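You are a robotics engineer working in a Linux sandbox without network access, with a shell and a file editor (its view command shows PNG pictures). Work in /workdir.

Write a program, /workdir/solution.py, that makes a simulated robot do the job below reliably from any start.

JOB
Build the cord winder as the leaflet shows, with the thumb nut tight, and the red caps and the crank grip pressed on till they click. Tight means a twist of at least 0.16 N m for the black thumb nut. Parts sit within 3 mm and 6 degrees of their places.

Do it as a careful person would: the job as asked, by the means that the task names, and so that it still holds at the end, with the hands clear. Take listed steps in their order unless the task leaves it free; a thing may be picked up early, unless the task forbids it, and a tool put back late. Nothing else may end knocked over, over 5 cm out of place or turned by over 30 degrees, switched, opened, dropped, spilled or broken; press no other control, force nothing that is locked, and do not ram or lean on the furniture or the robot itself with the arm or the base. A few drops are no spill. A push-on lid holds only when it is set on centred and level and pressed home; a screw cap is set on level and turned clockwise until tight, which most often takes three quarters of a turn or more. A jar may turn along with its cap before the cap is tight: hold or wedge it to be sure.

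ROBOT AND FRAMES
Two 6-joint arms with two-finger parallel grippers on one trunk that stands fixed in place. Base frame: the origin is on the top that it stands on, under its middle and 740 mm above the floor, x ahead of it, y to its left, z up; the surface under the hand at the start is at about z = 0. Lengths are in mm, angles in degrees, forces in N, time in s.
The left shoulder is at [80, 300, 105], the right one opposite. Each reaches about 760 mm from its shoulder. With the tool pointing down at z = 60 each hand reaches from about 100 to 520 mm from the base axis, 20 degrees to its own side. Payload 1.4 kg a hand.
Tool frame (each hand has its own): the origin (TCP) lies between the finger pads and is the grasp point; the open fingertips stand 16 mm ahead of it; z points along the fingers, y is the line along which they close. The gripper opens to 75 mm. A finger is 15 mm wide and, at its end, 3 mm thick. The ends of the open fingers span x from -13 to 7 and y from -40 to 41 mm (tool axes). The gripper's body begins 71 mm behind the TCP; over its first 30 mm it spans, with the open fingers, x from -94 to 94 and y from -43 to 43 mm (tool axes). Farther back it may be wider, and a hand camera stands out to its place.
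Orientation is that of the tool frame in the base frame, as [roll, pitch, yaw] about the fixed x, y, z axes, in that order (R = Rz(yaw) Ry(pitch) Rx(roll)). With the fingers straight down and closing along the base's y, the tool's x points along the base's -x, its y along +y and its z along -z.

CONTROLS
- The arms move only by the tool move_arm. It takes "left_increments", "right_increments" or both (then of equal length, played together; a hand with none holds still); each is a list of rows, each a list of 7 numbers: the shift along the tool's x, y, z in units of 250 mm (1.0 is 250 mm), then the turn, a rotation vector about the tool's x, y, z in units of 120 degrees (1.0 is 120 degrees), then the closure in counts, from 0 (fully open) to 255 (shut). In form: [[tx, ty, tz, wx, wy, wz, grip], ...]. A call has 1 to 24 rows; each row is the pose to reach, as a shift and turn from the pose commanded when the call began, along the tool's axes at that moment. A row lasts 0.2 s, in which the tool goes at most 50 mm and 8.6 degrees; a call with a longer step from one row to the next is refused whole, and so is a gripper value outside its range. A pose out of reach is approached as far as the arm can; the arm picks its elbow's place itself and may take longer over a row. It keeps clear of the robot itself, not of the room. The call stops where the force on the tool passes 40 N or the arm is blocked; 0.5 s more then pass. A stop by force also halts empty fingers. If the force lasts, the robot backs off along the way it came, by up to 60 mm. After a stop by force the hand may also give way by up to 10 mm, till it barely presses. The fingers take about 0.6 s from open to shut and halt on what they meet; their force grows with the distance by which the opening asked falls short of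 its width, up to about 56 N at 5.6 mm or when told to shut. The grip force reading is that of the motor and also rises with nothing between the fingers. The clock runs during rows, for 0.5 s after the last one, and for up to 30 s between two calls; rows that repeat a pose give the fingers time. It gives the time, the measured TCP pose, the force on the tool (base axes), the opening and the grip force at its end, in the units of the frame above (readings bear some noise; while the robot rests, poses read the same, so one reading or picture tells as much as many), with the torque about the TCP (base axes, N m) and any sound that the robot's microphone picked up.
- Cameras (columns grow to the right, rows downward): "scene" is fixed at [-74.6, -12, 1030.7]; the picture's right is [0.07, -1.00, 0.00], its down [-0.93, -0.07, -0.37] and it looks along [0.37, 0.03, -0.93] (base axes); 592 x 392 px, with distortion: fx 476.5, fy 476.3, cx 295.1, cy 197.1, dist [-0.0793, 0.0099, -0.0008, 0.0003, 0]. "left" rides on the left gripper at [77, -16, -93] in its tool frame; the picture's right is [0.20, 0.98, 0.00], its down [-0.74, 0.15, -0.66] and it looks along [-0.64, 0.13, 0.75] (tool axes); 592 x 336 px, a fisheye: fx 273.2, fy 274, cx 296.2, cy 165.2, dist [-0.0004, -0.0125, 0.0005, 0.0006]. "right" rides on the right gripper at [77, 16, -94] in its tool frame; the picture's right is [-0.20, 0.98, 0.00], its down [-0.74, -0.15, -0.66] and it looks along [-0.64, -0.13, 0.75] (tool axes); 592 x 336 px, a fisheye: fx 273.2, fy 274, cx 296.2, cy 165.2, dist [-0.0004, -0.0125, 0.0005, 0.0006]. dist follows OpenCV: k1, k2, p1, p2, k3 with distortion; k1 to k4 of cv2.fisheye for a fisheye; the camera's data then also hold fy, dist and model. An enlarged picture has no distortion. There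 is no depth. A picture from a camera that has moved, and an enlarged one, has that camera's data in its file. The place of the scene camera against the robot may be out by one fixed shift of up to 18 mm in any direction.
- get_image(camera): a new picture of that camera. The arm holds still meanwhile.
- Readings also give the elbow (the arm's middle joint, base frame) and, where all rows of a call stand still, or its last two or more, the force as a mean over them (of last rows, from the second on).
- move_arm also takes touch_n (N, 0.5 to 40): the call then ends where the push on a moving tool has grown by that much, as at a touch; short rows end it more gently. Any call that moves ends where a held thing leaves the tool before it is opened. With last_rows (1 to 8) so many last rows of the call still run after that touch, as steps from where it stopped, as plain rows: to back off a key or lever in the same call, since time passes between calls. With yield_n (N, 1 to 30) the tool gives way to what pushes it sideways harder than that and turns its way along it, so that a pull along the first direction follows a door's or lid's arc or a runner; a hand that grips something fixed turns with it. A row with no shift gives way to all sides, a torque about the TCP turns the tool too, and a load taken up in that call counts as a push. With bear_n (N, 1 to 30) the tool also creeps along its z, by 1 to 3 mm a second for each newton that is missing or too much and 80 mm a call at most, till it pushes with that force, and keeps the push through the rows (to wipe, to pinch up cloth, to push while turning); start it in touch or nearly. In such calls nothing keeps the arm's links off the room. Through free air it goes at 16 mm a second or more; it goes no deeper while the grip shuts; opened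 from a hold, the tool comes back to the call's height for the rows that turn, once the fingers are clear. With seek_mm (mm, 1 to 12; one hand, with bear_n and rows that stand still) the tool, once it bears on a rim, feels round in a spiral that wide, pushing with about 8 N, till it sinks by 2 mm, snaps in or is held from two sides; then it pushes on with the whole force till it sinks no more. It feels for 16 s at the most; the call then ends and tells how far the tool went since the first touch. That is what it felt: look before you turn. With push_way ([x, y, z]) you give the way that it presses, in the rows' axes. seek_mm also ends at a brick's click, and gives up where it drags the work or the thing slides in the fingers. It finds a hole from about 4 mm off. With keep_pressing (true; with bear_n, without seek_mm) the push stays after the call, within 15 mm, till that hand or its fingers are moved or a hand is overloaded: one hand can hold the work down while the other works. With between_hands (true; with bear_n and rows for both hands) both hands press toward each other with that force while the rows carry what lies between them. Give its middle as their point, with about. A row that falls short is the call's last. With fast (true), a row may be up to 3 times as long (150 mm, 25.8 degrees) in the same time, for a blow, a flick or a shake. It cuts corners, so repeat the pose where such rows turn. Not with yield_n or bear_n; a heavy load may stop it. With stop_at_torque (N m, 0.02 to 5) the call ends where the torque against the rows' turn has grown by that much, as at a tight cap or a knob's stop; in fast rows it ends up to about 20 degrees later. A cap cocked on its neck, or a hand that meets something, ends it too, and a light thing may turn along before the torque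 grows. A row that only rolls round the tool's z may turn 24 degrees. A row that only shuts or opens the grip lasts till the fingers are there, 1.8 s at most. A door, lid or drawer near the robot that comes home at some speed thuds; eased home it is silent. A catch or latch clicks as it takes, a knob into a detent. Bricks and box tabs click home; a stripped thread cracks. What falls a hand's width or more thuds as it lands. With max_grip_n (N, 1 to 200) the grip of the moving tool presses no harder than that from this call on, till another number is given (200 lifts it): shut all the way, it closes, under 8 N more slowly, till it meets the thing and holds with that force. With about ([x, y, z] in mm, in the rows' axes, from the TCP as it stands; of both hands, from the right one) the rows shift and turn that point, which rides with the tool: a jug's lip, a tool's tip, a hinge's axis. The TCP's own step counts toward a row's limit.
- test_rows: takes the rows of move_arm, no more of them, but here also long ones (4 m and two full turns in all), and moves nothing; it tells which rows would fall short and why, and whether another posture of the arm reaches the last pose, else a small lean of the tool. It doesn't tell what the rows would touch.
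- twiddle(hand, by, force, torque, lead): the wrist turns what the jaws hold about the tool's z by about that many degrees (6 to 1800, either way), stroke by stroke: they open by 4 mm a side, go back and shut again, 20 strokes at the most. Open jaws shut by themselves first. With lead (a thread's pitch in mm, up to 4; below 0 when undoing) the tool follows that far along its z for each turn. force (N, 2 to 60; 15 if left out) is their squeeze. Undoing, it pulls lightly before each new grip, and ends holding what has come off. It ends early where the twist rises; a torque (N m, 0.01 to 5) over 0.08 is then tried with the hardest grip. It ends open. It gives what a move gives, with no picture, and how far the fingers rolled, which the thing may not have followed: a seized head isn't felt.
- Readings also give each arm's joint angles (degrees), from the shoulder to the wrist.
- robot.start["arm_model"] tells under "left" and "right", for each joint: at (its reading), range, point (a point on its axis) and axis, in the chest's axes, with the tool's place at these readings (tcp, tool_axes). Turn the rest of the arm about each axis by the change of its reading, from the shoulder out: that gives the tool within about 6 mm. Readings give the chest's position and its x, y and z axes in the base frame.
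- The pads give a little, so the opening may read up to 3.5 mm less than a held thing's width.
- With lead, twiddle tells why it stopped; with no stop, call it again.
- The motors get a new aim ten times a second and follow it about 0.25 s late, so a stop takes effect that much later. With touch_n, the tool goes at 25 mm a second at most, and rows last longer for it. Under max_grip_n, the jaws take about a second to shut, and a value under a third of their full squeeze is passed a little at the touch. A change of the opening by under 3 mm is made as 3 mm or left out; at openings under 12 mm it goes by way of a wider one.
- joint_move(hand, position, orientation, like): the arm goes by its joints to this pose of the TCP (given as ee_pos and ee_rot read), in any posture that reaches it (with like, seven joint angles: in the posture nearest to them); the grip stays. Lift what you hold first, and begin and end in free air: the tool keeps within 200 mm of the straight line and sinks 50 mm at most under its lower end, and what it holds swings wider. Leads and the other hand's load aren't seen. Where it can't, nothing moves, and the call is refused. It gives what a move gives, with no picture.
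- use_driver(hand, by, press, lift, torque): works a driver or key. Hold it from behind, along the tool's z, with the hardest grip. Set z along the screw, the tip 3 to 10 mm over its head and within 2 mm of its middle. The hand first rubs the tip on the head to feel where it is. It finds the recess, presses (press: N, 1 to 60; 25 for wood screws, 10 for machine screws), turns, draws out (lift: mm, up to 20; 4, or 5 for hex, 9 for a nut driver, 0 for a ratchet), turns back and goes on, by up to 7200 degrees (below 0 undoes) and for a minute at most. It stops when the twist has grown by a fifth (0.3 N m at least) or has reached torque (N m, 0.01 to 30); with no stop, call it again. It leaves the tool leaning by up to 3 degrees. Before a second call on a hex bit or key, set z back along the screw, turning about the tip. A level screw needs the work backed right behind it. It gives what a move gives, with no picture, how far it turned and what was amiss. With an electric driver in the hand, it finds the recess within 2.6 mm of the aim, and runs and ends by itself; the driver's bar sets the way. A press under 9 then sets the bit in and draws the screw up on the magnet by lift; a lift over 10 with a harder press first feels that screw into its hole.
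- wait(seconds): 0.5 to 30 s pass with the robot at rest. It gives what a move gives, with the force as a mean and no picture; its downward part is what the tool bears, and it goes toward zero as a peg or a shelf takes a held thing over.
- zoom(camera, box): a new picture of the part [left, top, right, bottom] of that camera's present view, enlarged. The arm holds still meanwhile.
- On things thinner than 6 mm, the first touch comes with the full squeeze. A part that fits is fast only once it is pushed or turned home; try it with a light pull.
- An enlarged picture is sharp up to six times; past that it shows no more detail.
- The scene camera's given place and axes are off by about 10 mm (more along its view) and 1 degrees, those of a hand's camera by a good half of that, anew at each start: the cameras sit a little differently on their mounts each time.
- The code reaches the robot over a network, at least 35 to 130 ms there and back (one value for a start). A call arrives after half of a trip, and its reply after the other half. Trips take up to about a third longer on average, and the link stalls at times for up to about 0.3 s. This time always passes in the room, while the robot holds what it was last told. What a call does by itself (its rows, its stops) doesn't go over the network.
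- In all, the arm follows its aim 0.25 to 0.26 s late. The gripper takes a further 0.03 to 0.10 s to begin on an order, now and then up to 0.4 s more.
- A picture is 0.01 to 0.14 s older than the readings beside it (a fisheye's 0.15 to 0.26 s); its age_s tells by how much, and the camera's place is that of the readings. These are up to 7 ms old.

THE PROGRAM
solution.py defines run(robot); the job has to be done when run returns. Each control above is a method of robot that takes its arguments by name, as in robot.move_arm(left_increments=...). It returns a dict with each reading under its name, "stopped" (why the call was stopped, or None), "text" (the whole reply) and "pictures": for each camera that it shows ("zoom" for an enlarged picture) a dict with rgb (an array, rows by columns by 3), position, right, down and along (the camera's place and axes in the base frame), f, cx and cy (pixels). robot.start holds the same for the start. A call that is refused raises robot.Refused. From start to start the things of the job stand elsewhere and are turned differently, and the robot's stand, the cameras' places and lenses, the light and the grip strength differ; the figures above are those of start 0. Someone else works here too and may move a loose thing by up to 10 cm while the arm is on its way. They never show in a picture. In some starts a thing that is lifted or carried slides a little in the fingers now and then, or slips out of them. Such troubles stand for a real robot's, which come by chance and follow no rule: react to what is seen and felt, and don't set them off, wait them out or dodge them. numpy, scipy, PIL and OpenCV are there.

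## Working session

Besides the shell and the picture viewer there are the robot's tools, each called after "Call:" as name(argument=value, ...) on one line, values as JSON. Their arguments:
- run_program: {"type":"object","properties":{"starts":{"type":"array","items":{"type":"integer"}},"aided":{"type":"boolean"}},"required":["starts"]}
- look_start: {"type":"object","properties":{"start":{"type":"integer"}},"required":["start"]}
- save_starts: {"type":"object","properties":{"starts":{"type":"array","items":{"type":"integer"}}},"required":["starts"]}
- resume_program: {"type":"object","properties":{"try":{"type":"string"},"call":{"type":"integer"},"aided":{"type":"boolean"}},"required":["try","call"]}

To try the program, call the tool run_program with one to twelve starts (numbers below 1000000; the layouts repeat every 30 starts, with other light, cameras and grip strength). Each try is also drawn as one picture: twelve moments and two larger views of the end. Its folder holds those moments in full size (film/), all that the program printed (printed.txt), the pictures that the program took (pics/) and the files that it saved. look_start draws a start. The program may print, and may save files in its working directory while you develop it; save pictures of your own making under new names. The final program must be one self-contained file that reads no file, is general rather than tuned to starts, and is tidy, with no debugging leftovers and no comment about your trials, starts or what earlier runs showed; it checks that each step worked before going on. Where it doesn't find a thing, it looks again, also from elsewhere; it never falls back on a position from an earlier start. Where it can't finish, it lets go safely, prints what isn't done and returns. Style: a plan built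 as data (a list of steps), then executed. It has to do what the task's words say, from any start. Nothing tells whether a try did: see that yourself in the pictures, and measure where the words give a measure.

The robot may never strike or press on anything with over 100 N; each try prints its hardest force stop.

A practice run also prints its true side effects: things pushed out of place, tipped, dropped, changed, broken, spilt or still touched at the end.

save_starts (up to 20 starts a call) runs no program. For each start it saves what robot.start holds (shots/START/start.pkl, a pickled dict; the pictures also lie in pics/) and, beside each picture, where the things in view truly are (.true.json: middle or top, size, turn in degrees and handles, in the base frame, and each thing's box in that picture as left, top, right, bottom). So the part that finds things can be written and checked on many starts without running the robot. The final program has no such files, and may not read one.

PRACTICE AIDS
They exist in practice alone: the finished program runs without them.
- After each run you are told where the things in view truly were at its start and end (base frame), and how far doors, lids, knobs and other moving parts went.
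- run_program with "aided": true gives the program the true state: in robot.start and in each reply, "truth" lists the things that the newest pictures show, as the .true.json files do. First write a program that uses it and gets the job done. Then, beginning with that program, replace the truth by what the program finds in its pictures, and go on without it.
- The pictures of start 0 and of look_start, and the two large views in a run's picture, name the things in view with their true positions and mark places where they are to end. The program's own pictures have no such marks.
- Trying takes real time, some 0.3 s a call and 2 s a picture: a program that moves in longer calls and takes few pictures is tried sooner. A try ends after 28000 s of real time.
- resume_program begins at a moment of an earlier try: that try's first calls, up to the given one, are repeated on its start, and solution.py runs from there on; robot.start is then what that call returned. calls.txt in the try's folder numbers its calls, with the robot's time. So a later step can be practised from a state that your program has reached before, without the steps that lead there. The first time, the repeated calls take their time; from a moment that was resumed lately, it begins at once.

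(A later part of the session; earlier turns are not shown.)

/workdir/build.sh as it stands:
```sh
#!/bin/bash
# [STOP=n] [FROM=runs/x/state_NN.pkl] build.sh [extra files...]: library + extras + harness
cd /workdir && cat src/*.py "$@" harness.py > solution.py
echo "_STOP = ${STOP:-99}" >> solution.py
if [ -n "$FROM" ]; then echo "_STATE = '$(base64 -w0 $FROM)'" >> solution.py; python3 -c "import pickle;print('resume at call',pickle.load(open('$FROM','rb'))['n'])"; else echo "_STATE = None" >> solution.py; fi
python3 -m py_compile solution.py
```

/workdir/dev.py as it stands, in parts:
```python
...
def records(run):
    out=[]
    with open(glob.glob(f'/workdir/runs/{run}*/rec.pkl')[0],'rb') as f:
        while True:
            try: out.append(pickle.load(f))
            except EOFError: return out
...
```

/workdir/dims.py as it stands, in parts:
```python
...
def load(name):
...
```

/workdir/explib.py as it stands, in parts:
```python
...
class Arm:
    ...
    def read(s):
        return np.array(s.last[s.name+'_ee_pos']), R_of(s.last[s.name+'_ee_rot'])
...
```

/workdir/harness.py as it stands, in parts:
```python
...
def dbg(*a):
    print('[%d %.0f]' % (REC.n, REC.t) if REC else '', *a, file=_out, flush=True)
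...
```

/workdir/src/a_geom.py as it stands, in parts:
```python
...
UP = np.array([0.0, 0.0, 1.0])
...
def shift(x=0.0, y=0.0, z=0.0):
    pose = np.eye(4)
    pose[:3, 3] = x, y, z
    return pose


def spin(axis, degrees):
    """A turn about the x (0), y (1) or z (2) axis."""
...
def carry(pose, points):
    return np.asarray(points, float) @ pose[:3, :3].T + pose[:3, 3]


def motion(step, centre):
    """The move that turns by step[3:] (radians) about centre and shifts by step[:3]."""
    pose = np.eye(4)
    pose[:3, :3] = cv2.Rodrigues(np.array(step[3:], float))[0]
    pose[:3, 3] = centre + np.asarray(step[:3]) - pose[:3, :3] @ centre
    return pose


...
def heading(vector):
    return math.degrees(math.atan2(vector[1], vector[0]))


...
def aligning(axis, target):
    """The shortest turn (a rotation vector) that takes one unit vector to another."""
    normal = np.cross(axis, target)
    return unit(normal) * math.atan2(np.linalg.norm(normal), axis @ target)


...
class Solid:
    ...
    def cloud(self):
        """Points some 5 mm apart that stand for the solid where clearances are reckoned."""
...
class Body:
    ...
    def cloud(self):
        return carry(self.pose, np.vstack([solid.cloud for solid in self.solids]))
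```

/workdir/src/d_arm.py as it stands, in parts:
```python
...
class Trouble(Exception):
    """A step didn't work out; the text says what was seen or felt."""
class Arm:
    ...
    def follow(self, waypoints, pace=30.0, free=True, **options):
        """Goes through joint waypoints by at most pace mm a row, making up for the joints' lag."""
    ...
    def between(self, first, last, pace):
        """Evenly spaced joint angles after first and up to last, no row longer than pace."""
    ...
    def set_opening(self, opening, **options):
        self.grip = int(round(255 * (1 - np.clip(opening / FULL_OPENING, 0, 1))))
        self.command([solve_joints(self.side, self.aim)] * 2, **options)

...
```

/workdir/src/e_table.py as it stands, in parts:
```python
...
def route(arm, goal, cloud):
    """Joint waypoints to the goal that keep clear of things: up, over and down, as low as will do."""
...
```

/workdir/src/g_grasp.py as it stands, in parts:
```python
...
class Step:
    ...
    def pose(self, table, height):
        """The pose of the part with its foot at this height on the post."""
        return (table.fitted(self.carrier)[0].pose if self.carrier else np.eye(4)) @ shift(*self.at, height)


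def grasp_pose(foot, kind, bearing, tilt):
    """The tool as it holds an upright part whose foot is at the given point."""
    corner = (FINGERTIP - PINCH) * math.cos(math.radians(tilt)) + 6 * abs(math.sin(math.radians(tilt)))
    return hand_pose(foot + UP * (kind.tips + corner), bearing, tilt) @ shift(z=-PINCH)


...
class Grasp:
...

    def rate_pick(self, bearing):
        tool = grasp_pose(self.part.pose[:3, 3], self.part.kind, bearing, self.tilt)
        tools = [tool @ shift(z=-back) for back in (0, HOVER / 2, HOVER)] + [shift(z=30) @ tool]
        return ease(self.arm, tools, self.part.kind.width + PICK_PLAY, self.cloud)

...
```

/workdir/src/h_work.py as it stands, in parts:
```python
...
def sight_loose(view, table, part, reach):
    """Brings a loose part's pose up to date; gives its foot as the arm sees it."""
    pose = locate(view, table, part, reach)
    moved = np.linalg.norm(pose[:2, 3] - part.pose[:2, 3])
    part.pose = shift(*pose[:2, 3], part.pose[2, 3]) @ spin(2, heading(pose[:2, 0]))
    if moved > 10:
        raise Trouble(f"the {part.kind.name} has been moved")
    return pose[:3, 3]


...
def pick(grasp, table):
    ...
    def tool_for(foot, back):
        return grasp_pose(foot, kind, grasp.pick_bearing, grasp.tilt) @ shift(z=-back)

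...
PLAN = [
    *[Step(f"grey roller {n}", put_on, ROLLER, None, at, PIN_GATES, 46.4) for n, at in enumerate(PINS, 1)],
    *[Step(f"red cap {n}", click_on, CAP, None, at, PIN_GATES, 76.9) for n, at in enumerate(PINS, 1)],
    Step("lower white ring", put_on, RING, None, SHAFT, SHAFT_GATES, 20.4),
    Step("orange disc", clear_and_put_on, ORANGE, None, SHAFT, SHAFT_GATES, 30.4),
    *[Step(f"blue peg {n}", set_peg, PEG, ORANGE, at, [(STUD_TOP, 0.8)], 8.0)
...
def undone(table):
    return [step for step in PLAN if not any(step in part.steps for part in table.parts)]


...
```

```bash
cd /workdir && python3 - <<'E'
p='src/g_grasp.py'; s=open(p).read()
s=s.replace('''    def rate_pick(self, bearing):
        tool = grasp_pose(self.part.pose[:3, 3], self.part.kind, bearing, self.tilt)
''','''    def pick_pose(self, foot, bearing):
        """The tool as it takes the part, leaning along with it."""
        leaning = motion(np.r_[0, 0, 0, aligning(UP, self.part.pose[:3, 2])], foot)
        return leaning @ grasp_pose(foot, self.part.kind, bearing, self.tilt)

    def rate_pick(self, bearing):
        tool = self.pick_pose(self.part.pose[:3, 3], bearing)
''')
open(p,'w').write(s)
p='src/h_work.py'; s=open(p).read()
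s=s.replace('''        return grasp_pose(foot, kind, grasp.pick_bearing, grasp.tilt) @ shift(z=-back)''','''        return grasp.pick_pose(foot, grasp.pick_bearing) @ shift(z=-back)''')
s=s.replace('''    moved = np.linalg.norm(pose[:2, 3] - part.pose[:2, 3])
    part.pose = shift(*pose[:2, 3], part.pose[2, 3]) @ spin(2, heading(pose[:2, 0]))
''','''    moved = np.linalg.norm(pose[:2, 3] - part.pose[:2, 3])
    part.pose = pose if part.kind.marks else shift(*pose[:2, 3], part.pose[2, 3]) @ spin(2, heading(pose[:2, 0]))
''')
open(p,'w').write(s)
E
cat > x10.py <<'E'
# practice only: lets the discs slip out of the hand on their way
_DROPS = {}; _plain_travel = travel
def _slip(arm):
    dbg('SABOTAGE', arm.load.kind.name, carry(arm.tool, arm.load.pose[:3, 3]))
    arm.set_opening(arm.load.kind.width + 10); arm.set_opening(0); arm.robot.wait(seconds=1.0)
    T = arm.robot.get_image(camera='scene').get('truth') or []; T = T['things'] if isinstance(T, dict) else T
    dbg('TRUTH', [(t['name'], np.array(t['centre']) - [333, -60, 0], t['tilt']) for t in T if (t['tilt'] > 5 or t['name'] == arm.load.kind.name) and t['name'] != 'leaflet'])
    raise Trouble('the held thing left the tool (practice)')
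def travel(arm, table, goal):
    if not _DROPS:
        rng = np.random.default_rng(int(abs(arm.aim[0, 3] * 10)) + _SEED)
        _DROPS[None] = 0
        for index in (5, 13): _DROPS[index] = rng.uniform(0.1, 0.85)
        dbg('DROPS', _DROPS)
    index = PLAN.index(undone(table)[0]) if arm.load and undone(table) else -1
    if index in _DROPS and arm.load.kind is PLAN[index].kind:
        way = [arm.joints] + route(arm, goal, table.cloud())
        path = [q for a, b in zip(way, way[1:]) for q in arm.between(a, b, 22.0)]
        n = max(1, int(_DROPS.pop(index) * len(path))); dbg('SABOTAGE row', n, 'of', len(path))
        arm.follow(path[:n], 40)
        _slip(arm)
    _plain_travel(arm, table, goal)
_SEED = 2
E
STOP=14 ./build.sh x10.py
```

```text
(no output)
```

Call:
run_program(starts=[170,171,172,173,174,175,176,177,178], aided=true)

```text
start 170: the program ran to its end; ended at 515 s after 424 calls; force stops 0; side effects: none; picture: runs/053_start170/film.png
truly, at the start (base frame, mm): orange disc middle [254.0, 189.0, 16.0], turned -111.0 degrees; yellow disc middle [228.0, -338.0, 14.0], turned -65.0 degrees; white ring middle [540.0, -10.0, 5.0], turned -98.0 degrees; white ring middle [447.0, 22.0, 5.0], turned -85.0 degrees; blue peg middle [404.0, 295.0, 31.0], turned -83.0 degrees; blue peg middle [387.0, 193.0, 31.0], turned -93.0 degrees; blue peg middle [435.0, 125.0, 31.0], turned -91.0 degrees; blue peg middle [461.0, 191.0, 31.0], turned -124.0 degrees; blue peg middle [546.0, 94.0, 31.0], turned -88.0 degrees; blue peg middle [502.0, 148.0, 31.0], turned -115.0 degrees; grey roller middle [538.0, -195.0, 15.0], turned -72.0 degrees; grey roller middle [458.0, -274.0, 15.0], turned -59.0 degrees; black thumb nut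 middle [451.0, -85.0, 9.0], turned -68.0 degrees; green crank grip middle [507.0, -91.0, 20.0], turned -114.0 degrees; red cap middle [508.0, -134.0, 8.0], turned -114.0 degrees; red cap middle [401.0, -400.0, 8.0], turned -110.0 degrees
truly, at the end (base frame, mm): orange disc middle [333.0, -5.0, 46.0], turned -150.0 degrees; yellow disc middle [333.0, -5.0, 102.0], turned 30.0 degrees; white ring middle [540.0, -10.0, 5.0], turned -98.0 degrees; white ring middle [333.0, -5.0, 25.0], turned -97.0 degrees; blue peg middle [378.0, -30.0, 69.0], turned -88.0 degrees; blue peg middle [333.0, -57.0, 69.0], turned -137.0 degrees; blue peg middle [378.0, 21.0, 69.0], turned -137.0 degrees; blue peg middle [288.0, -31.0, 69.0], turned -164.0 degrees; blue peg middle [288.0, 21.0, 69.0], turned -95.0 degrees; blue peg middle [333.0, 47.0, 69.0], turned -118.0 degrees; grey roller middle [312.0, -145.0, 61.0], turned -73.0 degrees; grey roller middle [354.0, -145.0, 61.0], turned -36.0 degrees; black thumb nut middle [451.0, -85.0, 9.0], turned -68.0 degrees; green crank grip middle [507.0, -91.0, 20.0], turned -114.0 degrees; red cap middle [312.0, -145.0, 85.0], turned -162.0 degrees; red cap middle [354.0, -145.0, 85.0], turned -68.0 degrees
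orange disc: the held thing left the tool (practice)
yellow disc: the held thing left the tool (practice)

start 171: the program ran to its end; ended at 560 s after 444 calls; force stops 0; side effects: none; picture: runs/053_start171/film.png
truly, at the start (base frame, mm): orange disc middle [314.0, 194.0, 16.0], turned -117.0 degrees; yellow disc middle [315.0, -316.0, 14.0], turned -79.0 degrees; white ring middle [445.0, 32.0, 5.0], turned -112.0 degrees; white ring middle [503.0, -81.0, 5.0], turned -84.0 degrees; blue peg middle [321.0, 323.0, 31.0], turned -89.0 degrees; blue peg middle [463.0, 208.0, 31.0], turned -89.0 degrees; blue peg middle [450.0, 165.0, 31.0], turned -78.0 degrees; blue peg middle [488.0, 278.0, 31.0], turned -97.0 degrees; blue peg middle [452.0, 121.0, 31.0], turned -57.0 degrees; blue peg middle [504.0, 64.0, 31.0], turned -79.0 degrees; grey roller middle [444.0, -240.0, 15.0], turned -106.0 degrees; grey roller middle [462.0, -334.0, 15.0], turned -116.0 degrees; black thumb nut middle [443.0, -74.0, 9.0], turned -121.0 degrees; green crank grip middle [466.0, -143.0, 20.0], turned -99.0 degrees; red cap middle [502.0, -253.0, 8.0], turned -97.0 degrees; red cap middle [514.0, -311.0, 8.0], turned -80.0 degrees
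truly, at the end (base frame, mm): orange disc middle [333.0, -5.0, 46.0], turned -152.0 degrees; yellow disc middle [333.0, -5.0, 102.0], turned -32.0 degrees; white ring middle [333.0, -5.0, 25.0], turned -121.0 degrees; white ring middle [503.0, -81.0, 5.0], turned -84.0 degrees; blue peg middle [377.0, -33.0, 69.0], turned -99.0 degrees; blue peg middle [331.0, -57.0, 69.0], turned -140.0 degrees; blue peg middle [378.0, 19.0, 69.0], turned -132.0 degrees; blue peg middle [287.0, -29.0, 69.0], turned -152.0 degrees; blue peg middle [334.0, 47.0, 69.0], turned -58.0 degrees; blue peg middle [288.0, 22.0, 69.0], turned -84.0 degrees; grey roller middle [354.0, -145.0, 61.0], turned -83.0 degrees; grey roller middle [312.0, -145.0, 61.0], turned -104.0 degrees; black thumb nut middle [475.0, -280.0, 9.0], turned -149.0 degrees; green crank grip middle [466.0, -143.0, 20.0], turned -99.0 degrees; red cap middle [354.0, -145.0, 85.0], turned -76.0 degrees; red cap middle [312.0, -145.0, 85.0], turned -47.0 degrees
orange disc: the held thing left the tool (practice)
yellow disc: the held thing left the tool (practice)

start 172: the program ran to its end; ended at 535 s after 411 calls; force stops 0; side effects: none; picture: runs/053_start172/film.png
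truly, at the start (base frame, mm): orange disc middle [305.0, 242.0, 16.0], turned -125.0 degrees; yellow disc middle [275.0, -341.0, 14.0], turned -79.0 degrees; white ring middle [439.0, 55.0, 5.0], turned -99.0 degrees; white ring middle [446.0, -34.0, 5.0], turned -121.0 degrees; blue peg middle [564.0, 183.0, 31.0], turned -104.0 degrees; blue peg middle [468.0, 224.0, 31.0], turned -83.0 degrees; blue peg middle [401.0, 111.0, 31.0], turned -99.0 degrees; blue peg middle [589.0, 234.0, 31.0], turned -68.0 degrees; blue peg middle [445.0, 132.0, 31.0], turned -101.0 degrees; blue peg middle [501.0, 187.0, 31.0], turned -94.0 degrees; grey roller middle [421.0, -227.0, 15.0], turned -69.0 degrees; grey roller middle [405.0, -286.0, 15.0], turned -80.0 degrees; black thumb nut middle [452.0, -106.0, 9.0], turned -114.0 degrees; green crank grip middle [506.0, -131.0, 20.0], turned -74.0 degrees; red cap middle [472.0, -316.0, 8.0], turned -116.0 degrees; red cap middle [530.0, -338.0, 8.0], turned -61.0 degrees
truly, at the end (base frame, mm): orange disc middle [332.0, -5.0, 46.0], turned -150.0 degrees; yellow disc middle [275.0, -341.0, 14.0], turned -79.0 degrees; white ring middle [333.0, -6.0, 25.0], turned -113.0 degrees; white ring middle [413.0, -278.0, 5.0], turned -153.0 degrees; blue peg middle [288.0, 22.0, 69.0], turned -119.0 degrees; blue peg middle [332.0, -57.0, 69.0], turned -96.0 degrees; blue peg middle [359.0, -55.0, 48.0], turned -141.0 degrees; blue peg middle [378.0, 21.0, 69.0], turned -133.0 degrees; blue peg middle [287.0, -30.0, 69.0], turned -131.0 degrees; blue peg middle [377.0, -31.0, 69.0], turned -144.0 degrees; grey roller middle [312.0, -145.0, 61.0], turned -68.0 degrees; grey roller middle [354.0, -145.0, 61.0], turned -54.0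 degrees; black thumb nut middle [425.0, -368.0, 9.0], turned -132.0 degrees; green crank grip middle [506.0, -131.0, 20.0], turned -74.0 degrees; red cap middle [354.0, -145.0, 85.0], turned -85.0 degrees; red cap middle [312.0, -145.0, 85.0], turned -36.0 degrees
red cap 2: the red cap isn't where it was
orange disc: the held thing left the tool (practice)
blue peg 1: the blue peg isn't where it was
blue peg 6: the black thumb nut was in the way
blue peg 6: no hand can take the blue peg
blue peg 6: no hand can take the blue peg
blue peg 6: no hand can take the blue peg
blue peg 6: no hand can take the blue peg
blue peg 6: no hand can take the blue peg
blue peg 6: no hand can take the blue peg
blue peg 6: no hand can take the blue peg
blue peg 6: no hand can take the blue peg
blue peg 6: no hand can take the blue peg
Not done: blue peg 6, all pegs upright, yellow disc, upper white ring, thumb nut on the shaft, thumb nut tight, green crank grip, crank to the front

start 173: the program ran to its end; ended at 572 s after 461 calls; force stops 0; side effects: none; picture: runs/053_start173/film.png
truly, at the start (base frame, mm): orange disc middle [248.0, 216.0, 16.0], turned -80.0 degrees; yellow disc middle [259.0, -281.0, 14.0], turned -112.0 degrees; white ring middle [497.0, 60.0, 5.0], turned -70.0 degrees; white ring middle [448.0, -16.0, 5.0], turned -70.0 degrees; blue peg middle [398.0, 214.0, 31.0], turned -127.0 degrees; blue peg middle [369.0, 111.0, 31.0], turned -70.0 degrees; blue peg middle [419.0, 157.0, 31.0], turned -80.0 degrees; blue peg middle [495.0, 295.0, 31.0], turned -109.0 degrees; blue peg middle [452.0, 258.0, 31.0], turned -100.0 degrees; blue peg middle [497.0, 194.0, 31.0], turned -126.0 degrees; grey roller middle [428.0, -234.0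, 15.0], turned -71.0 degrees; grey roller middle [429.0, -362.0, 15.0], turned -86.0 degrees; black thumb nut middle [442.0, -112.0, 9.0], turned -65.0 degrees; green crank grip middle [446.0, -167.0, 20.0], turned -97.0 degrees; red cap middle [496.0, -274.0, 8.0], turned -111.0 degrees; red cap middle [413.0, -315.0, 8.0], turned -105.0 degrees
truly, at the end (base frame, mm): orange disc middle [332.0, -5.0, 46.0], turned -89.0 degrees; yellow disc middle [333.0, -5.0, 102.0], turned -89.0 degrees; white ring middle [497.0, 60.0, 5.0], turned -70.0 degrees; white ring middle [333.0, -5.0, 25.0], turned -82.0 degrees; blue peg middle [333.0, -57.0, 69.0], turned -177.0 degrees; blue peg middle [378.0, -31.0, 69.0], turned -45.0 degrees; blue peg middle [377.0, 21.0, 69.0], turned -122.0 degrees; blue peg middle [331.0, 47.0, 69.0], turned -123.0 degrees; blue peg middle [288.0, -32.0, 69.0], turned -142.0 degrees; blue peg middle [287.0, 20.0, 69.0], turned 155.0 degrees; grey roller middle [312.0, -145.0, 61.0], turned -70.0 degrees; grey roller middle [354.0, -145.0, 61.0], turned -54.0 degrees; black thumb nut middle [442.0, -112.0, 9.0], turned -65.0 degrees; green crank grip middle [446.0, -167.0, 20.0], turned -97.0 degrees; red cap middle [312.0, -145.0, 85.0], turned -83.0 degrees; red cap middle [354.0, -145.0, 85.0], turned -75.0 degrees
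grey roller 1: the grey roller isn't where it was
orange disc: the held thing left the tool (practice)
yellow disc: the held thing left the tool (practice)

start 174: the program ran to its end; ended at 528 s after 443 calls; force stops 0; side effects: none; picture: runs/053_start174/film.png
truly, at the start (base frame, mm): orange disc middle [288.0, 180.0, 16.0], turned -79.0 degrees; yellow disc middle [235.0, -304.0, 14.0], turned -92.0 degrees; white ring middle [460.0, 66.0, 5.0], turned -96.0 degrees; white ring middle [444.0, -15.0, 5.0], turned -59.0 degrees; blue peg middle [389.0, 299.0, 31.0], turned -58.0 degrees; blue peg middle [437.0, 166.0, 31.0], turned -75.0 degrees; blue peg middle [509.0, 58.0, 31.0], turned -71.0 degrees; blue peg middle [457.0, 237.0, 31.0], turned -86.0 degrees; blue peg middle [405.0, 243.0, 31.0], turned -102.0 degrees; blue peg middle [502.0, 117.0, 31.0], turned -99.0 degrees; grey roller middle [371.0, -289.0, 15.0], turned -83.0 degrees; grey roller middle [374.0, -372.0, 15.0], turned -120.0 degrees; black thumb nut middle [447.0, -90.0, 9.0], turned -81.0 degrees; green crank grip middle [364.0, -240.0, 20.0], turned -109.0 degrees; red cap middle [516.0, -166.0, 8.0], turned -105.0 degrees; red cap middle [521.0, -237.0, 8.0], turned -102.0 degrees
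truly, at the end (base frame, mm): orange disc middle [333.0, -5.0, 46.0], turned -88.0 degrees; yellow disc middle [333.0, -5.0, 102.0], turned -87.0 degrees; white ring middle [460.0, 66.0, 5.0], turned -96.0 degrees; white ring middle [333.0, -5.0, 25.0], turned -64.0 degrees; blue peg middle [379.0, -29.0, 69.0], turned -63.0 degrees; blue peg middle [377.0, 23.0, 69.0], turned -126.0 degrees; blue peg middle [286.0, 18.0, 69.0], turned -135.0 degrees; blue peg middle [289.0, -33.0, 69.0], turned -111.0 degrees; blue peg middle [335.0, -57.0, 69.0], turned -153.0 degrees; blue peg middle [330.0, 46.0, 69.0], turned -99.0 degrees; grey roller middle [354.0, -145.0, 61.0], turned -58.0 degrees; grey roller middle [312.0, -145.0, 61.0], turned -95.0 degrees; black thumb nut middle [447.0, -90.0, 9.0], turned -81.0 degrees; green crank grip middle [364.0, -240.0, 20.0], turned -109.0 degrees; red cap middle [312.0, -145.0, 85.0], turned -90.0 degrees; red cap middle [354.0, -145.0, 85.0], turned -83.0 degrees
orange disc: the held thing left the tool (practice)
yellow disc: the held thing left the tool (practice)

start 175: the program ran to its end; ended at 568 s after 460 calls; force stops 0; side effects: none; picture: runs/053_start175/film.png
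truly, at the start (base frame, mm): orange disc middle [257.0, 206.0, 16.0], turned -104.0 degrees; yellow disc middle [276.0, -279.0, 14.0], turned -103.0 degrees; white ring middle [449.0, 32.0, 5.0], turned -106.0 degrees; white ring middle [453.0, -32.0, 5.0], turned -114.0 degrees; blue peg middle [397.0, 285.0, 31.0], turned -80.0 degrees; blue peg middle [449.0, 191.0, 31.0], turned -103.0 degrees; blue peg middle [445.0, 140.0, 31.0], turned -115.0 degrees; blue peg middle [453.0, 237.0, 31.0], turned -114.0 degrees; blue peg middle [456.0, 100.0, 31.0], turned -79.0 degrees; blue peg middle [403.0, 128.0, 31.0], turned -67.0 degrees; grey roller middle [405.0, -242.0, 15.0], turned -95.0 degrees; grey roller middle [419.0, -352.0, 15.0], turned -108.0 degrees; black thumb nut middle [469.0, -104.0, 9.0], turned -56.0 degrees; green crank grip middle [465.0, -222.0, 20.0], turned -84.0 degrees; red cap middle [524.0, -257.0, 8.0], turned -126.0 degrees; red cap middle [435.0, -297.0, 8.0], turned -99.0 degrees
truly, at the end (base frame, mm): orange disc middle [333.0, -5.0, 46.0], turned -86.0 degrees; yellow disc middle [333.0, -5.0, 102.0], turned -26.0 degrees; white ring middle [333.0, -5.0, 25.0], turned -108.0 degrees; white ring middle [398.0, -369.0, 5.0], turned -160.0 degrees; blue peg middle [379.0, -28.0, 69.0], turned -85.0 degrees; blue peg middle [289.0, -34.0, 69.0], turned -133.0 degrees; blue peg middle [329.0, 46.0, 69.0], turned -86.0 degrees; blue peg middle [375.0, 24.0, 69.0], turned -168.0 degrees; blue peg middle [286.0, 17.0, 69.0], turned -142.0 degrees; blue peg middle [336.0, -57.0, 69.0], turned -102.0 degrees; grey roller middle [354.0, -145.0, 61.0], turned -76.0 degrees; grey roller middle [312.0, -145.0, 61.0], turned -87.0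 degrees; black thumb nut middle [469.0, -104.0, 9.0], turned -56.0 degrees; green crank grip middle [465.0, -222.0, 20.0], turned -84.0 degrees; red cap middle [312.0, -145.0, 85.0], turned -100.0 degrees; red cap middle [354.0, -145.0, 85.0], turned -71.0 degrees
orange disc: the held thing left the tool (practice)
yellow disc: the yellow disc has been moved
yellow disc: the held thing left the tool (practice)

start 176: the program ran to its end; ended at 570 s after 464 calls; force stops 0; side effects: none; picture: runs/053_start176/film.png
truly, at the start (base frame, mm): orange disc middle [312.0, 231.0, 16.0], turned -58.0 degrees; yellow disc middle [275.0, -316.0, 14.0], turned -64.0 degrees; white ring middle [433.0, 47.0, 5.0], turned -85.0 degrees; white ring middle [450.0, -26.0, 5.0], turned -98.0 degrees; blue peg middle [467.0, 255.0, 31.0], turned -105.0 degrees; blue peg middle [457.0, 172.0, 31.0], turned -79.0 degrees; blue peg middle [504.0, 39.0, 31.0], turned -88.0 degrees; blue peg middle [445.0, 324.0, 31.0], turned -94.0 degrees; blue peg middle [467.0, 92.0, 31.0], turned -111.0 degrees; blue peg middle [505.0, 145.0, 31.0], turned -90.0 degrees; grey roller middle [442.0, -219.0, 15.0], turned -128.0 degrees; grey roller middle [446.0, -284.0, 15.0], turned -74.0 degrees; black thumb nut middle [446.0, -116.0, 9.0], turned -90.0 degrees; green crank grip middle [498.0, -102.0, 20.0], turned -110.0 degrees; red cap middle [508.0, -219.0, 8.0], turned -56.0 degrees; red cap middle [470.0, -361.0, 8.0], turned -104.0 degrees
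truly, at the end (base frame, mm): orange disc middle [333.0, -5.0, 46.0], turned -91.0 degrees; yellow disc middle [333.0, -5.0, 102.0], turned -31.0 degrees; white ring middle [333.0, -5.0, 25.0], turned -87.0 degrees; white ring middle [427.0, -309.0, 5.0], turned -134.0 degrees; blue peg middle [332.0, -57.0, 69.0], turned -169.0 degrees; blue peg middle [378.0, 20.0, 69.0], turned -133.0 degrees; blue peg middle [288.0, 22.0, 69.0], turned -87.0 degrees; blue peg middle [377.0, -32.0, 69.0], turned -108.0 degrees; blue peg middle [287.0, -30.0, 69.0], turned -138.0 degrees; blue peg middle [333.0, 47.0, 69.0], turned -93.0 degrees; grey roller middle [312.0, -145.0, 61.0], turned -128.0 degrees; grey roller middle [354.0, -145.0, 61.0], turned -49.0 degrees; black thumb nut middle [446.0, -116.0, 9.0], turned -90.0 degrees; green crank grip middle [498.0, -102.0, 20.0], turned -110.0 degrees; red cap middle [312.0, -145.0, 85.0], turned -36.0 degrees; red cap middle [354.0, -145.0, 85.0], turned -70.0 degrees
red cap 1: the red cap isn't where it was
orange disc: the held thing left the tool (practice)
yellow disc: the held thing left the tool (practice)

start 177: the program ran to its end; ended at 510 s after 414 calls; force stops 0; side effects: none; picture: runs/053_start177/film.png
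truly, at the start (base frame, mm): orange disc middle [186.0, 183.0, 16.0], turned -85.0 degrees; yellow disc middle [282.0, -325.0, 14.0], turned -58.0 degrees; white ring middle [503.0, 5.0, 5.0], turned -90.0 degrees; white ring middle [437.0, 4.0, 5.0], turned -68.0 degrees; blue peg middle [398.0, 197.0, 31.0], turned -87.0 degrees; blue peg middle [328.0, 250.0, 31.0], turned -75.0 degrees; blue peg middle [417.0, 101.0, 31.0], turned -67.0 degrees; blue peg middle [487.0, 295.0, 31.0], turned -95.0 degrees; blue peg middle [480.0, 256.0, 31.0], turned -78.0 degrees; blue peg middle [500.0, 170.0, 31.0], turned -111.0 degrees; grey roller middle [444.0, -211.0, 15.0], turned -92.0 degrees; grey roller middle [426.0, -294.0, 15.0], turned -89.0 degrees; black thumb nut middle [488.0, -85.0, 9.0], turned -95.0 degrees; green crank grip middle [437.0, -91.0, 20.0], turned -127.0 degrees; red cap middle [488.0, -220.0, 8.0], turned -92.0 degrees; red cap middle [415.0, -416.0, 8.0], turned -93.0 degrees
truly, at the end (base frame, mm): orange disc middle [333.0, -5.0, 46.0], turned -89.0 degrees; yellow disc middle [333.0, -5.0, 102.0], turned -29.0 degrees; white ring middle [503.0, 5.0, 5.0], turned -90.0 degrees; white ring middle [333.0, -5.0, 25.0], turned -103.0 degrees; blue peg middle [333.0, -57.0, 69.0], turned -131.0 degrees; blue peg middle [378.0, -30.0, 69.0], turned -69.0 degrees; blue peg middle [377.0, 22.0, 69.0], turned -110.0 degrees; blue peg middle [331.0, 47.0, 69.0], turned -120.0 degrees; blue peg middle [288.0, -32.0, 69.0], turned -48.0 degrees; blue peg middle [287.0, 20.0, 69.0], turned -125.0 degrees; grey roller middle [312.0, -145.0, 61.0], turned -93.0 degrees; grey roller middle [354.0, -145.0, 61.0], turned -62.0 degrees; black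 thumb nut middle [488.0, -85.0, 9.0], turned -95.0 degrees; green crank grip middle [437.0, -91.0, 20.0], turned -127.0 degrees; red cap middle [312.0, -145.0, 85.0], turned -72.0 degrees; red cap middle [354.0, -145.0, 85.0], turned -48.0 degrees
orange disc: the held thing left the tool (practice)
yellow disc: the held thing left the tool (practice)

start 178: the program ran to its end; ended at 569 s after 459 calls; force stops 0; side effects: none; picture: runs/053_start178/film.png
truly, at the start (base frame, mm): orange disc middle [226.0, 197.0, 16.0], turned -58.0 degrees; yellow disc middle [214.0, -306.0, 14.0], turned -85.0 degrees; white ring middle [526.0, 29.0, 5.0], turned -100.0 degrees; white ring middle [436.0, 3.0, 5.0], turned -102.0 degrees; blue peg middle [368.0, 175.0, 31.0], turned -72.0 degrees; blue peg middle [365.0, 117.0, 31.0], turned -104.0 degrees; blue peg middle [518.0, 85.0, 31.0], turned -54.0 degrees; blue peg middle [424.0, 203.0, 31.0], turned -52.0 degrees; blue peg middle [421.0, 155.0, 31.0], turned -103.0 degrees; blue peg middle [467.0, 175.0, 31.0], turned -112.0 degrees; grey roller middle [426.0, -237.0, 15.0], turned -99.0 degrees; grey roller middle [406.0, -357.0, 15.0], turned -111.0 degrees; black thumb nut middle [508.0, -32.0, 9.0], turned -91.0 degrees; green crank grip middle [469.0, -181.0, 20.0], turned -89.0 degrees; red cap middle [440.0, -143.0, 8.0], turned -68.0 degrees; red cap middle [375.0, -291.0, 8.0], turned -123.0 degrees
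truly, at the end (base frame, mm): orange disc middle [333.0, -5.0, 46.0], turned -90.0 degrees; yellow disc middle [333.0, -5.0, 102.0], turned -91.0 degrees; white ring middle [526.0, 29.0, 5.0], turned -100.0 degrees; white ring middle [333.0, -5.0, 25.0], turned -113.0 degrees; blue peg middle [377.0, -31.0, 69.0], turned -57.0 degrees; blue peg middle [332.0, -57.0, 69.0], turned -135.0 degrees; blue peg middle [288.0, 22.0, 69.0], turned -60.0 degrees; blue peg middle [377.0, 21.0, 69.0], turned -109.0 degrees; blue peg middle [287.0, -30.0, 69.0], turned -136.0 degrees; blue peg middle [333.0, 47.0, 69.0], turned -119.0 degrees; grey roller middle [312.0, -145.0, 61.0], turned -96.0 degrees; grey roller middle [354.0, -145.0, 61.0], turned -73.0 degrees; black thumb nut middle [508.0, -32.0, 9.0], turned -91.0 degrees; green crank grip middle [469.0, -181.0, 20.0], turned -89.0 degrees; red cap middle [312.0, -145.0, 85.0], turned -78.0 degrees; red cap middle [354.0, -145.0, 85.0], turned -84.0 degrees
red cap 1: the red cap isn't where it was
orange disc: the held thing left the tool (practice)
yellow disc: the held thing left the tool (practice)
```

```bash
cd /workdir; for d in runs/053_*; do echo "== $d"; grep -E "SABOTAGE|TRUTH|propped|TROUBLE|ASIDE" $d/out.txt | cut -c1-220 | awk 'NR<=32'; done
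```

```text
== runs/053_start170
[193 230] SABOTAGE row 3 of 16
[194 232] SABOTAGE orange disc [-88.68 255.94  76.52]
[198 236] TRUTH [('orange disc', array([-85., 253.,  16.]), 0)]
[198 236] TROUBLE the held thing left the tool (practice) 
[381 464] SABOTAGE row 16 of 23
[382 468] SABOTAGE yellow disc [ 12.46 -88.72 152.69]
[386 473] TRUTH [('yellow disc', array([  14., -201.,   21.]), 6)]
[386 473] TROUBLE the held thing left the tool (practice) 
[390 476]    propped? 0.29 0.81 [  16.08 -200.21    6.85] lean 5.4
== runs/053_start171
[189 232] ASIDE black thumb nut right [109.64 -14.05] tilt 20 rating -0.0
[211 266]    propped? 0.36 0.38 [-17.76 254.35  -0.08] lean 0.9
[215 271] SABOTAGE row 2 of 15
[216 272] SABOTAGE orange disc [-28.73 258.69  58.22]
[220 276] TRUTH [('orange disc', array([-25., 259.,  16.]), 0)]
[220 276] TROUBLE the held thing left the tool (practice) 
[403 512] SABOTAGE row 11 of 20
[404 515] SABOTAGE yellow disc [  31.36 -124.7   130.54]
[408 519] TRUTH [('yellow disc', array([  56., -187.,   23.]), 7)]
[408 519] TROUBLE the held thing left the tool (practice) 
[412 522]    propped? 0.26 0.81 [  58.12 -185.98    8.05] lean 6.9
== runs/053_start172
[137 162] TROUBLE the red cap isn't where it was 
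[189 233] ASIDE white ring right [111.81  27.93] tilt 20 rating 0.0
[212 268]    propped? 0.34 0.37 [-26.35 302.63   0.22] lean 1.1
[218 274] SABOTAGE row 9 of 17
[219 277] SABOTAGE orange disc [  1.88 219.39 133.17]
[223 281] TRUTH [('orange disc', array([ 21., 206.,  16.]), 0), ('blue peg', array([ 61., 162.,  18.]), 90)]
[223 281] TROUBLE the held thing left the tool (practice) 
[256 321] TROUBLE the blue peg isn't where it was 
[394 501] ASIDE black thumb nut right [118.44 -47.25] tilt 20 rating -0.2
[410 530] TROUBLE the black thumb nut was in the way 
[410 530] TROUBLE no hand can take the blue peg 
[410 530] TROUBLE no hand can take the blue peg 
[410 530] TROUBLE no hand can take the blue peg 
[410 530] TROUBLE no hand can take the blue peg 
[410 530] TROUBLE no hand can take the blue peg 
[410 530] TROUBLE no hand can take the blue peg 
[410 530] TROUBLE no hand can take the blue peg 
[410 530] TROUBLE no hand can take the blue peg 
[410 530] TROUBLE no hand can take the blue peg 
== runs/053_start173
[63 74] TROUBLE the grey roller isn't where it was 
[190 236] ASIDE blue peg left [ 37.09 172.06] tilt 20 rating 0.0
[210 260]    propped? 0.39 0.47 [-81.99 276.3    0.42] lean 1.4
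[212 262]    propped? 0.34 0.35 [-81.39 276.66  -0.15] lean 1.0
[217 268] SABOTAGE row 3 of 16
[218 269] SABOTAGE orange disc [-90.92 281.72  79.61]
[222 274] TRUTH [('orange disc', array([-92., 281.,  16.]), 0)]
[222 274] TROUBLE the held thing left the tool (practice) 
[420 525] SABOTAGE row 7 of 18
[421 528] SABOTAGE yellow disc [ -29.97 -158.33  112.48]
[425 532] TRUTH [('yellow disc', array([ -31., -184.,   23.]), 7)]
[425 532] TROUBLE the held thing left the tool (practice) 
[429 535]    propped? 0.34 0.82 [ -30.59 -183.69    9.06] lean 7.0
== runs/053_start174
[189 221]    propped? 0.30 0.36 [-42.49 238.76  -0.01] lean 1.0
[193 225] SABOTAGE row 8 of 15
[194 228] SABOTAGE orange disc [-24.37 193.66 141.85]
[198 232] TRUTH [('orange disc', array([-26., 209.,  16.]), 0)]
[198 232] TROUBLE the held thing left the tool (practice) 
[392 477] SABOTAGE row 2 of 18
[393 479] SABOTAGE yellow disc [ -88.27 -233.8    52.11]
[397 482] TRUTH [('yellow disc', array([ -87., -233.,   14.]), 0)]
[397 482] TROUBLE the held thing left the tool (practice) 
== runs/053_start175
[174 212] ASIDE white ring right [118.96  26.36] tilt 20 rating 0.0
[202 254] SABOTAGE row 8 of 16
[203 257] SABOTAGE orange disc [-36.74 199.53 130.8 ]
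[207 261] TRUTH [('orange disc', array([-37., 206.,  16.]), 0)]
[207 261] TROUBLE the held thing left the tool (practice) 
[407 514] TROUBLE the yellow disc has been moved 
[421 523] SABOTAGE row 10 of 23
[422 527] SABOTAGE yellow disc [  -0.77 -175.75  127.46]
[426 531] TRUTH [('yellow disc', array([  -2., -192.,   22.]), 6)]
[426 531] TROUBLE the held thing left the tool (practice) 
[430 534]    propped? 0.35 0.84 [  -1.32 -191.82    8.04] lean 5.6
== runs/053_start176
[106 125] TROUBLE the red cap isn't where it was 
[192 230] ASIDE white ring right [115.93  34.71] tilt 20 rating 0.0
[218 270] SABOTAGE row 9 of 16
[219 273] SABOTAGE orange disc [  7.75 202.47 135.72]
[223 277] TRUTH [('orange disc', array([  4., 232.,  16.]), 0)]
[223 277] TROUBLE the held thing left the tool (practice) 
[419 522] SABOTAGE row 2 of 19
[420 523] SABOTAGE yellow disc [ -62.62 -257.74   62.03]
[424 527] TRUTH [('yellow disc', array([ -59., -258.,   14.]), 0)]
[424 527] TROUBLE the held thing left the tool (practice) 
== runs/053_start177
[58 60]    propped? 0.54 0.30 [-126.45  901.73 -336.14] lean 24.1
[183 218]    propped? 0.33 0.35 [-144.32  243.33    0.22] lean 1.1
[187 222] SABOTAGE row 12 of 17
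[188 226] SABOTAGE orange disc [-46.07 121.66 154.06]
[192 230] TRUTH [('orange disc', array([-59., 158.,  27.]), 9)]
[192 230] TROUBLE the held thing left the tool (practice) 
[196 233]    propped? 0.30 0.57 [-58.09 154.93  11.75] lean 8.1
[200 236]    propped? 0.39 0.71 [-58.43 155.38  12.16] lean 8.9
[377 468] SABOTAGE row 8 of 20
[378 470] SABOTAGE yellow disc [   4.54 -184.29  108.7 ]
[382 474] TRUTH [('yellow disc', array([   4., -188.,   22.]), 6)]
[382 474] TROUBLE the held thing left the tool (practice) 
[386 477]    propped? 0.40 0.79 [   4.8  -186.18    7.18] lean 6.0
== runs/053_start178
[106 128] TROUBLE the red cap isn't where it was 
[183 229] ASIDE blue peg left [ 35.26 176.72] tilt 20 rating 0.0
[205 255]    propped? 0.34 0.36 [-104.2   258.82   -0.66] lean 0.9
[209 260] SABOTAGE row 9 of 16
[210 263] SABOTAGE orange disc [-48.08 176.42 143.5 ]
[214 267] TRUTH [('orange disc', array([-48., 185.,  25.]), 7)]
[214 267] TROUBLE the held thing left the tool (practice) 
[218 270]    propped? 0.31 0.70 [-47.81 183.42   8.22] lean 7.3
[409 518] SABOTAGE row 2 of 20
[410 520] SABOTAGE yellow disc [-111.48 -240.76   55.18]
[414 524] TRUTH [('yellow disc', array([-109., -240.,   14.]), 0)]
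[414 524] TROUBLE the held thing left the tool (practice) 
```

View /workdir/runs/053_start172/film.png

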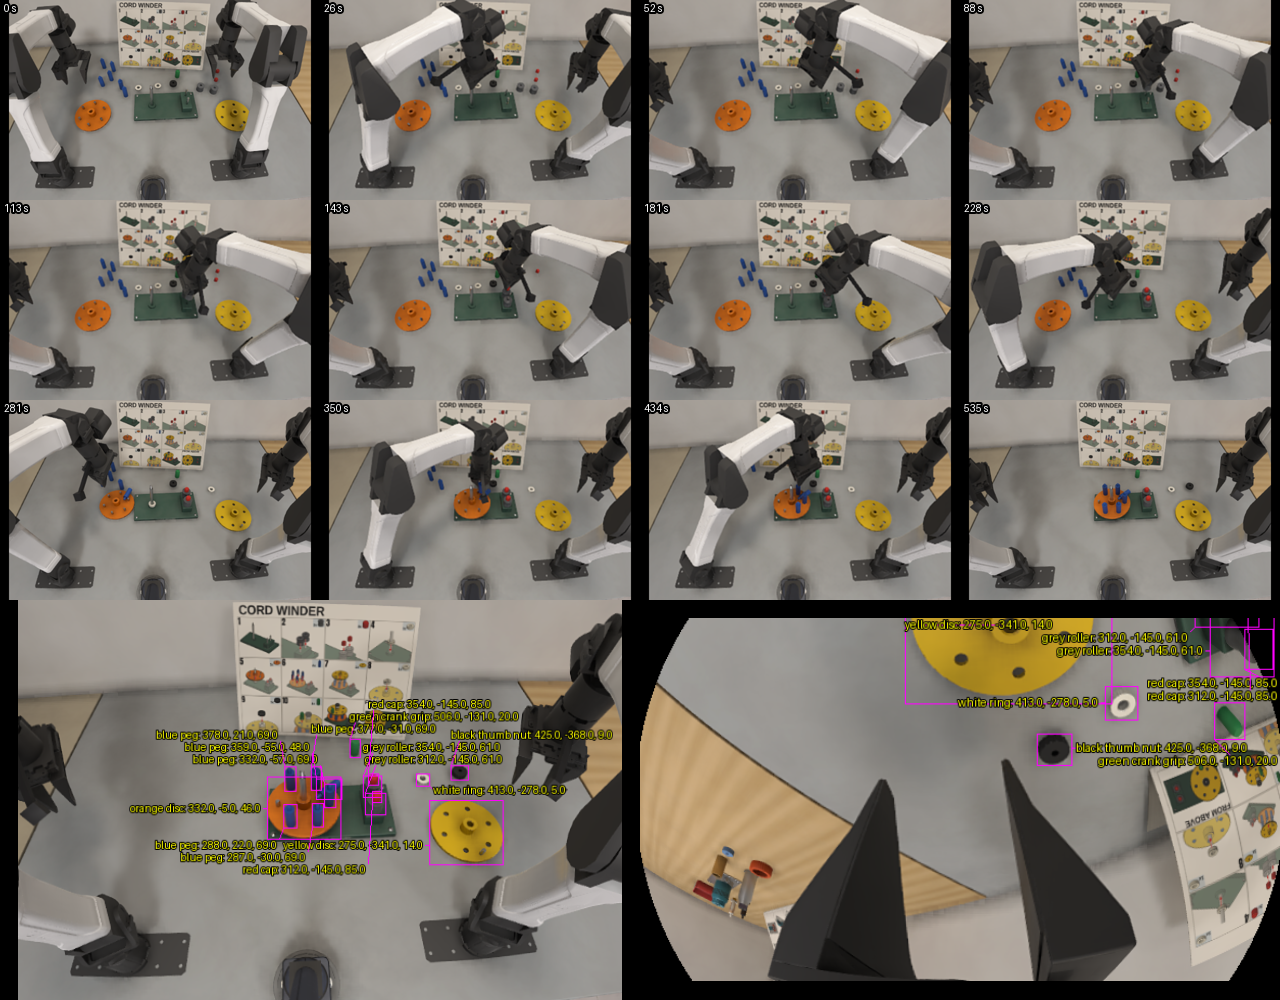

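```bash
cd /workdir && awk '/^\[(22[3-9]|2[3-9][0-9]|39[0-9]|4[01][0-9]) /' runs/053_start172/out.txt | grep -v -E "held|fixture|miss|reel q|PLUNGE|lowered" | cut -c1-200 | head -90; grep -n "" /dev/null; python3 - <<'E'
exec(open('/workdir/dev.py').read())
R=records('053_start172'); print([n for n in range(220,290) if R[n][0]=='zoom'])
E
```

```text
[223 281] TRUTH [('orange disc', array([ 21., 206.,  16.]), 0), ('blue peg', array([ 61., 162.,  18.]), 90)]
[223 281] state 5 saved at call 223
[224 281] LOST orange disc [ -1.7  221.01 161.71] 
[227 284] orange disc 0.43 [  9. 219.   0.] [ 21.14 206.57] 0.75 
[228 284] STEP orange disc left [ 21.14 206.57] tilt 27 bearings -8 -23 rating -0.0
[231 287] sight orange disc [0.54 0.73 1.27] merit 0.73 q 0.79
[233 289] sight orange disc [-0.22 -0.04  0.21] merit 0.68 q 0.78
[235 292] closed 29.4 [ 0.95 -0.21  0.79]
[253 317] SEATED orange disc q 0.87 +0.3
[253 317] state 6 saved at call 253
[253 317] STEP blue peg 1 left [ 69.38 171.64] tilt 20 bearings -29 -7 rating -1.7
[256 321] sight blue peg False merit 0.00 q 0.42
[256 321] rival 0 [116.73 188.35  -0.91] -0 0.00
[256 321] TROUBLE the blue peg isn't where it was 
[256 321] state 6 saved at call 256
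[259 325] blue peg 0.19 [ 75. -63.   0.] [ 81.41 -65.35] 0.35 lying -43
[259 325] STEP blue peg 1 left [136.61 286.83] tilt 20 bearings 10 -7 rating -1.5
[262 329] sight blue peg [-0.37 -0.63  0.78] merit 0.75 q 0.88
[262 329] sight blue peg [-0.75 -0.54  1.17] merit 0.70 q 0.89
[262 329] sight blue peg [-0.08 -0.73  0.88] merit 0.69 q 0.83
[264 330] sight blue peg [-1.17 -1.02  1.94] merit 0.84 q 0.92
[268 335] closed 18.9 [ 1.52 -0.45  1.16]
[292 365] SEATED blue peg 1 q 0.80 -0.2
[292 365] state 7 saved at call 292
[292 365] STEP blue peg 2 left [113.72 193.89] tilt 20 bearings -24 -56 rating 0.0
[295 369] sight blue peg [-1.07 -1.26  1.17] merit 0.77 q 0.83
[295 369] sight blue peg [-0.41 -1.31  0.98] merit 0.76 q 0.86
[297 371] sight blue peg [-1.3  -0.01  2.66] merit 0.73 q 0.87
[299 373] closed 18.9 [0.06 0.02 0.7 ]
[394 501] SEATED blue peg 1 q 0.82 -0.2
[394 501] SEATED blue peg 2 q 0.84 +0.1
[394 501] SEATED blue peg 3 q 0.78 -0.2
[394 501] SEATED blue peg 4 q 0.82 -0.1
[394 501] SEATED blue peg 5 q 0.87 -0.2
[394 501] state 11 saved at call 394
[394 501] ASIDE black thumb nut right [118.44 -47.25] tilt 20 rating -0.2
[398 510] sight black thumb nut [0.69 2.04 1.06] merit 0.64 q 0.83
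[398 510] sight green crank grip [0.98 1.75 1.47] merit 0.52 q 0.85
[400 512] sight black thumb nut [ 1.1  -0.79  0.89] merit 0.53 q 0.65
[403 515] closed 34.0 [-0.37  0.07 -0.04]
[408 527] put down black thumb nut 0 [  94.52 -310.22    2.34] lean 0.1 bearing -11 tilt 19
[410 530] TROUBLE the black thumb nut was in the way 
[410 530] state 11 saved at call 410
[410 530] TROUBLE no hand can take the blue peg 
[410 530] state 11 saved at call 410
[410 530] TROUBLE no hand can take the blue peg 
[410 530] state 11 saved at call 410
[410 530] TROUBLE no hand can take the blue peg 
[410 530] state 11 saved at call 410
[410 530] TROUBLE no hand can take the blue peg 
[410 530] state 11 saved at call 410
[410 530] TROUBLE no hand can take the blue peg 
[410 530] state 11 saved at call 410
[410 530] TROUBLE no hand can take the blue peg 
[410 530] state 11 saved at call 410
[410 530] TROUBLE no hand can take the blue peg 
[410 530] state 11 saved at call 410
[410 530] TROUBLE no hand can take the blue peg 
[410 530] state 11 saved at call 410
[410 530] TROUBLE no hand can take the blue peg 
[411 535] real time 488.23498272895813
[227, 231, 233, 237, 239, 241, 243, 246, 253, 256, 259, 262, 264, 270, 272, 274, 276, 278, 280, 282, 284, 286]
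```

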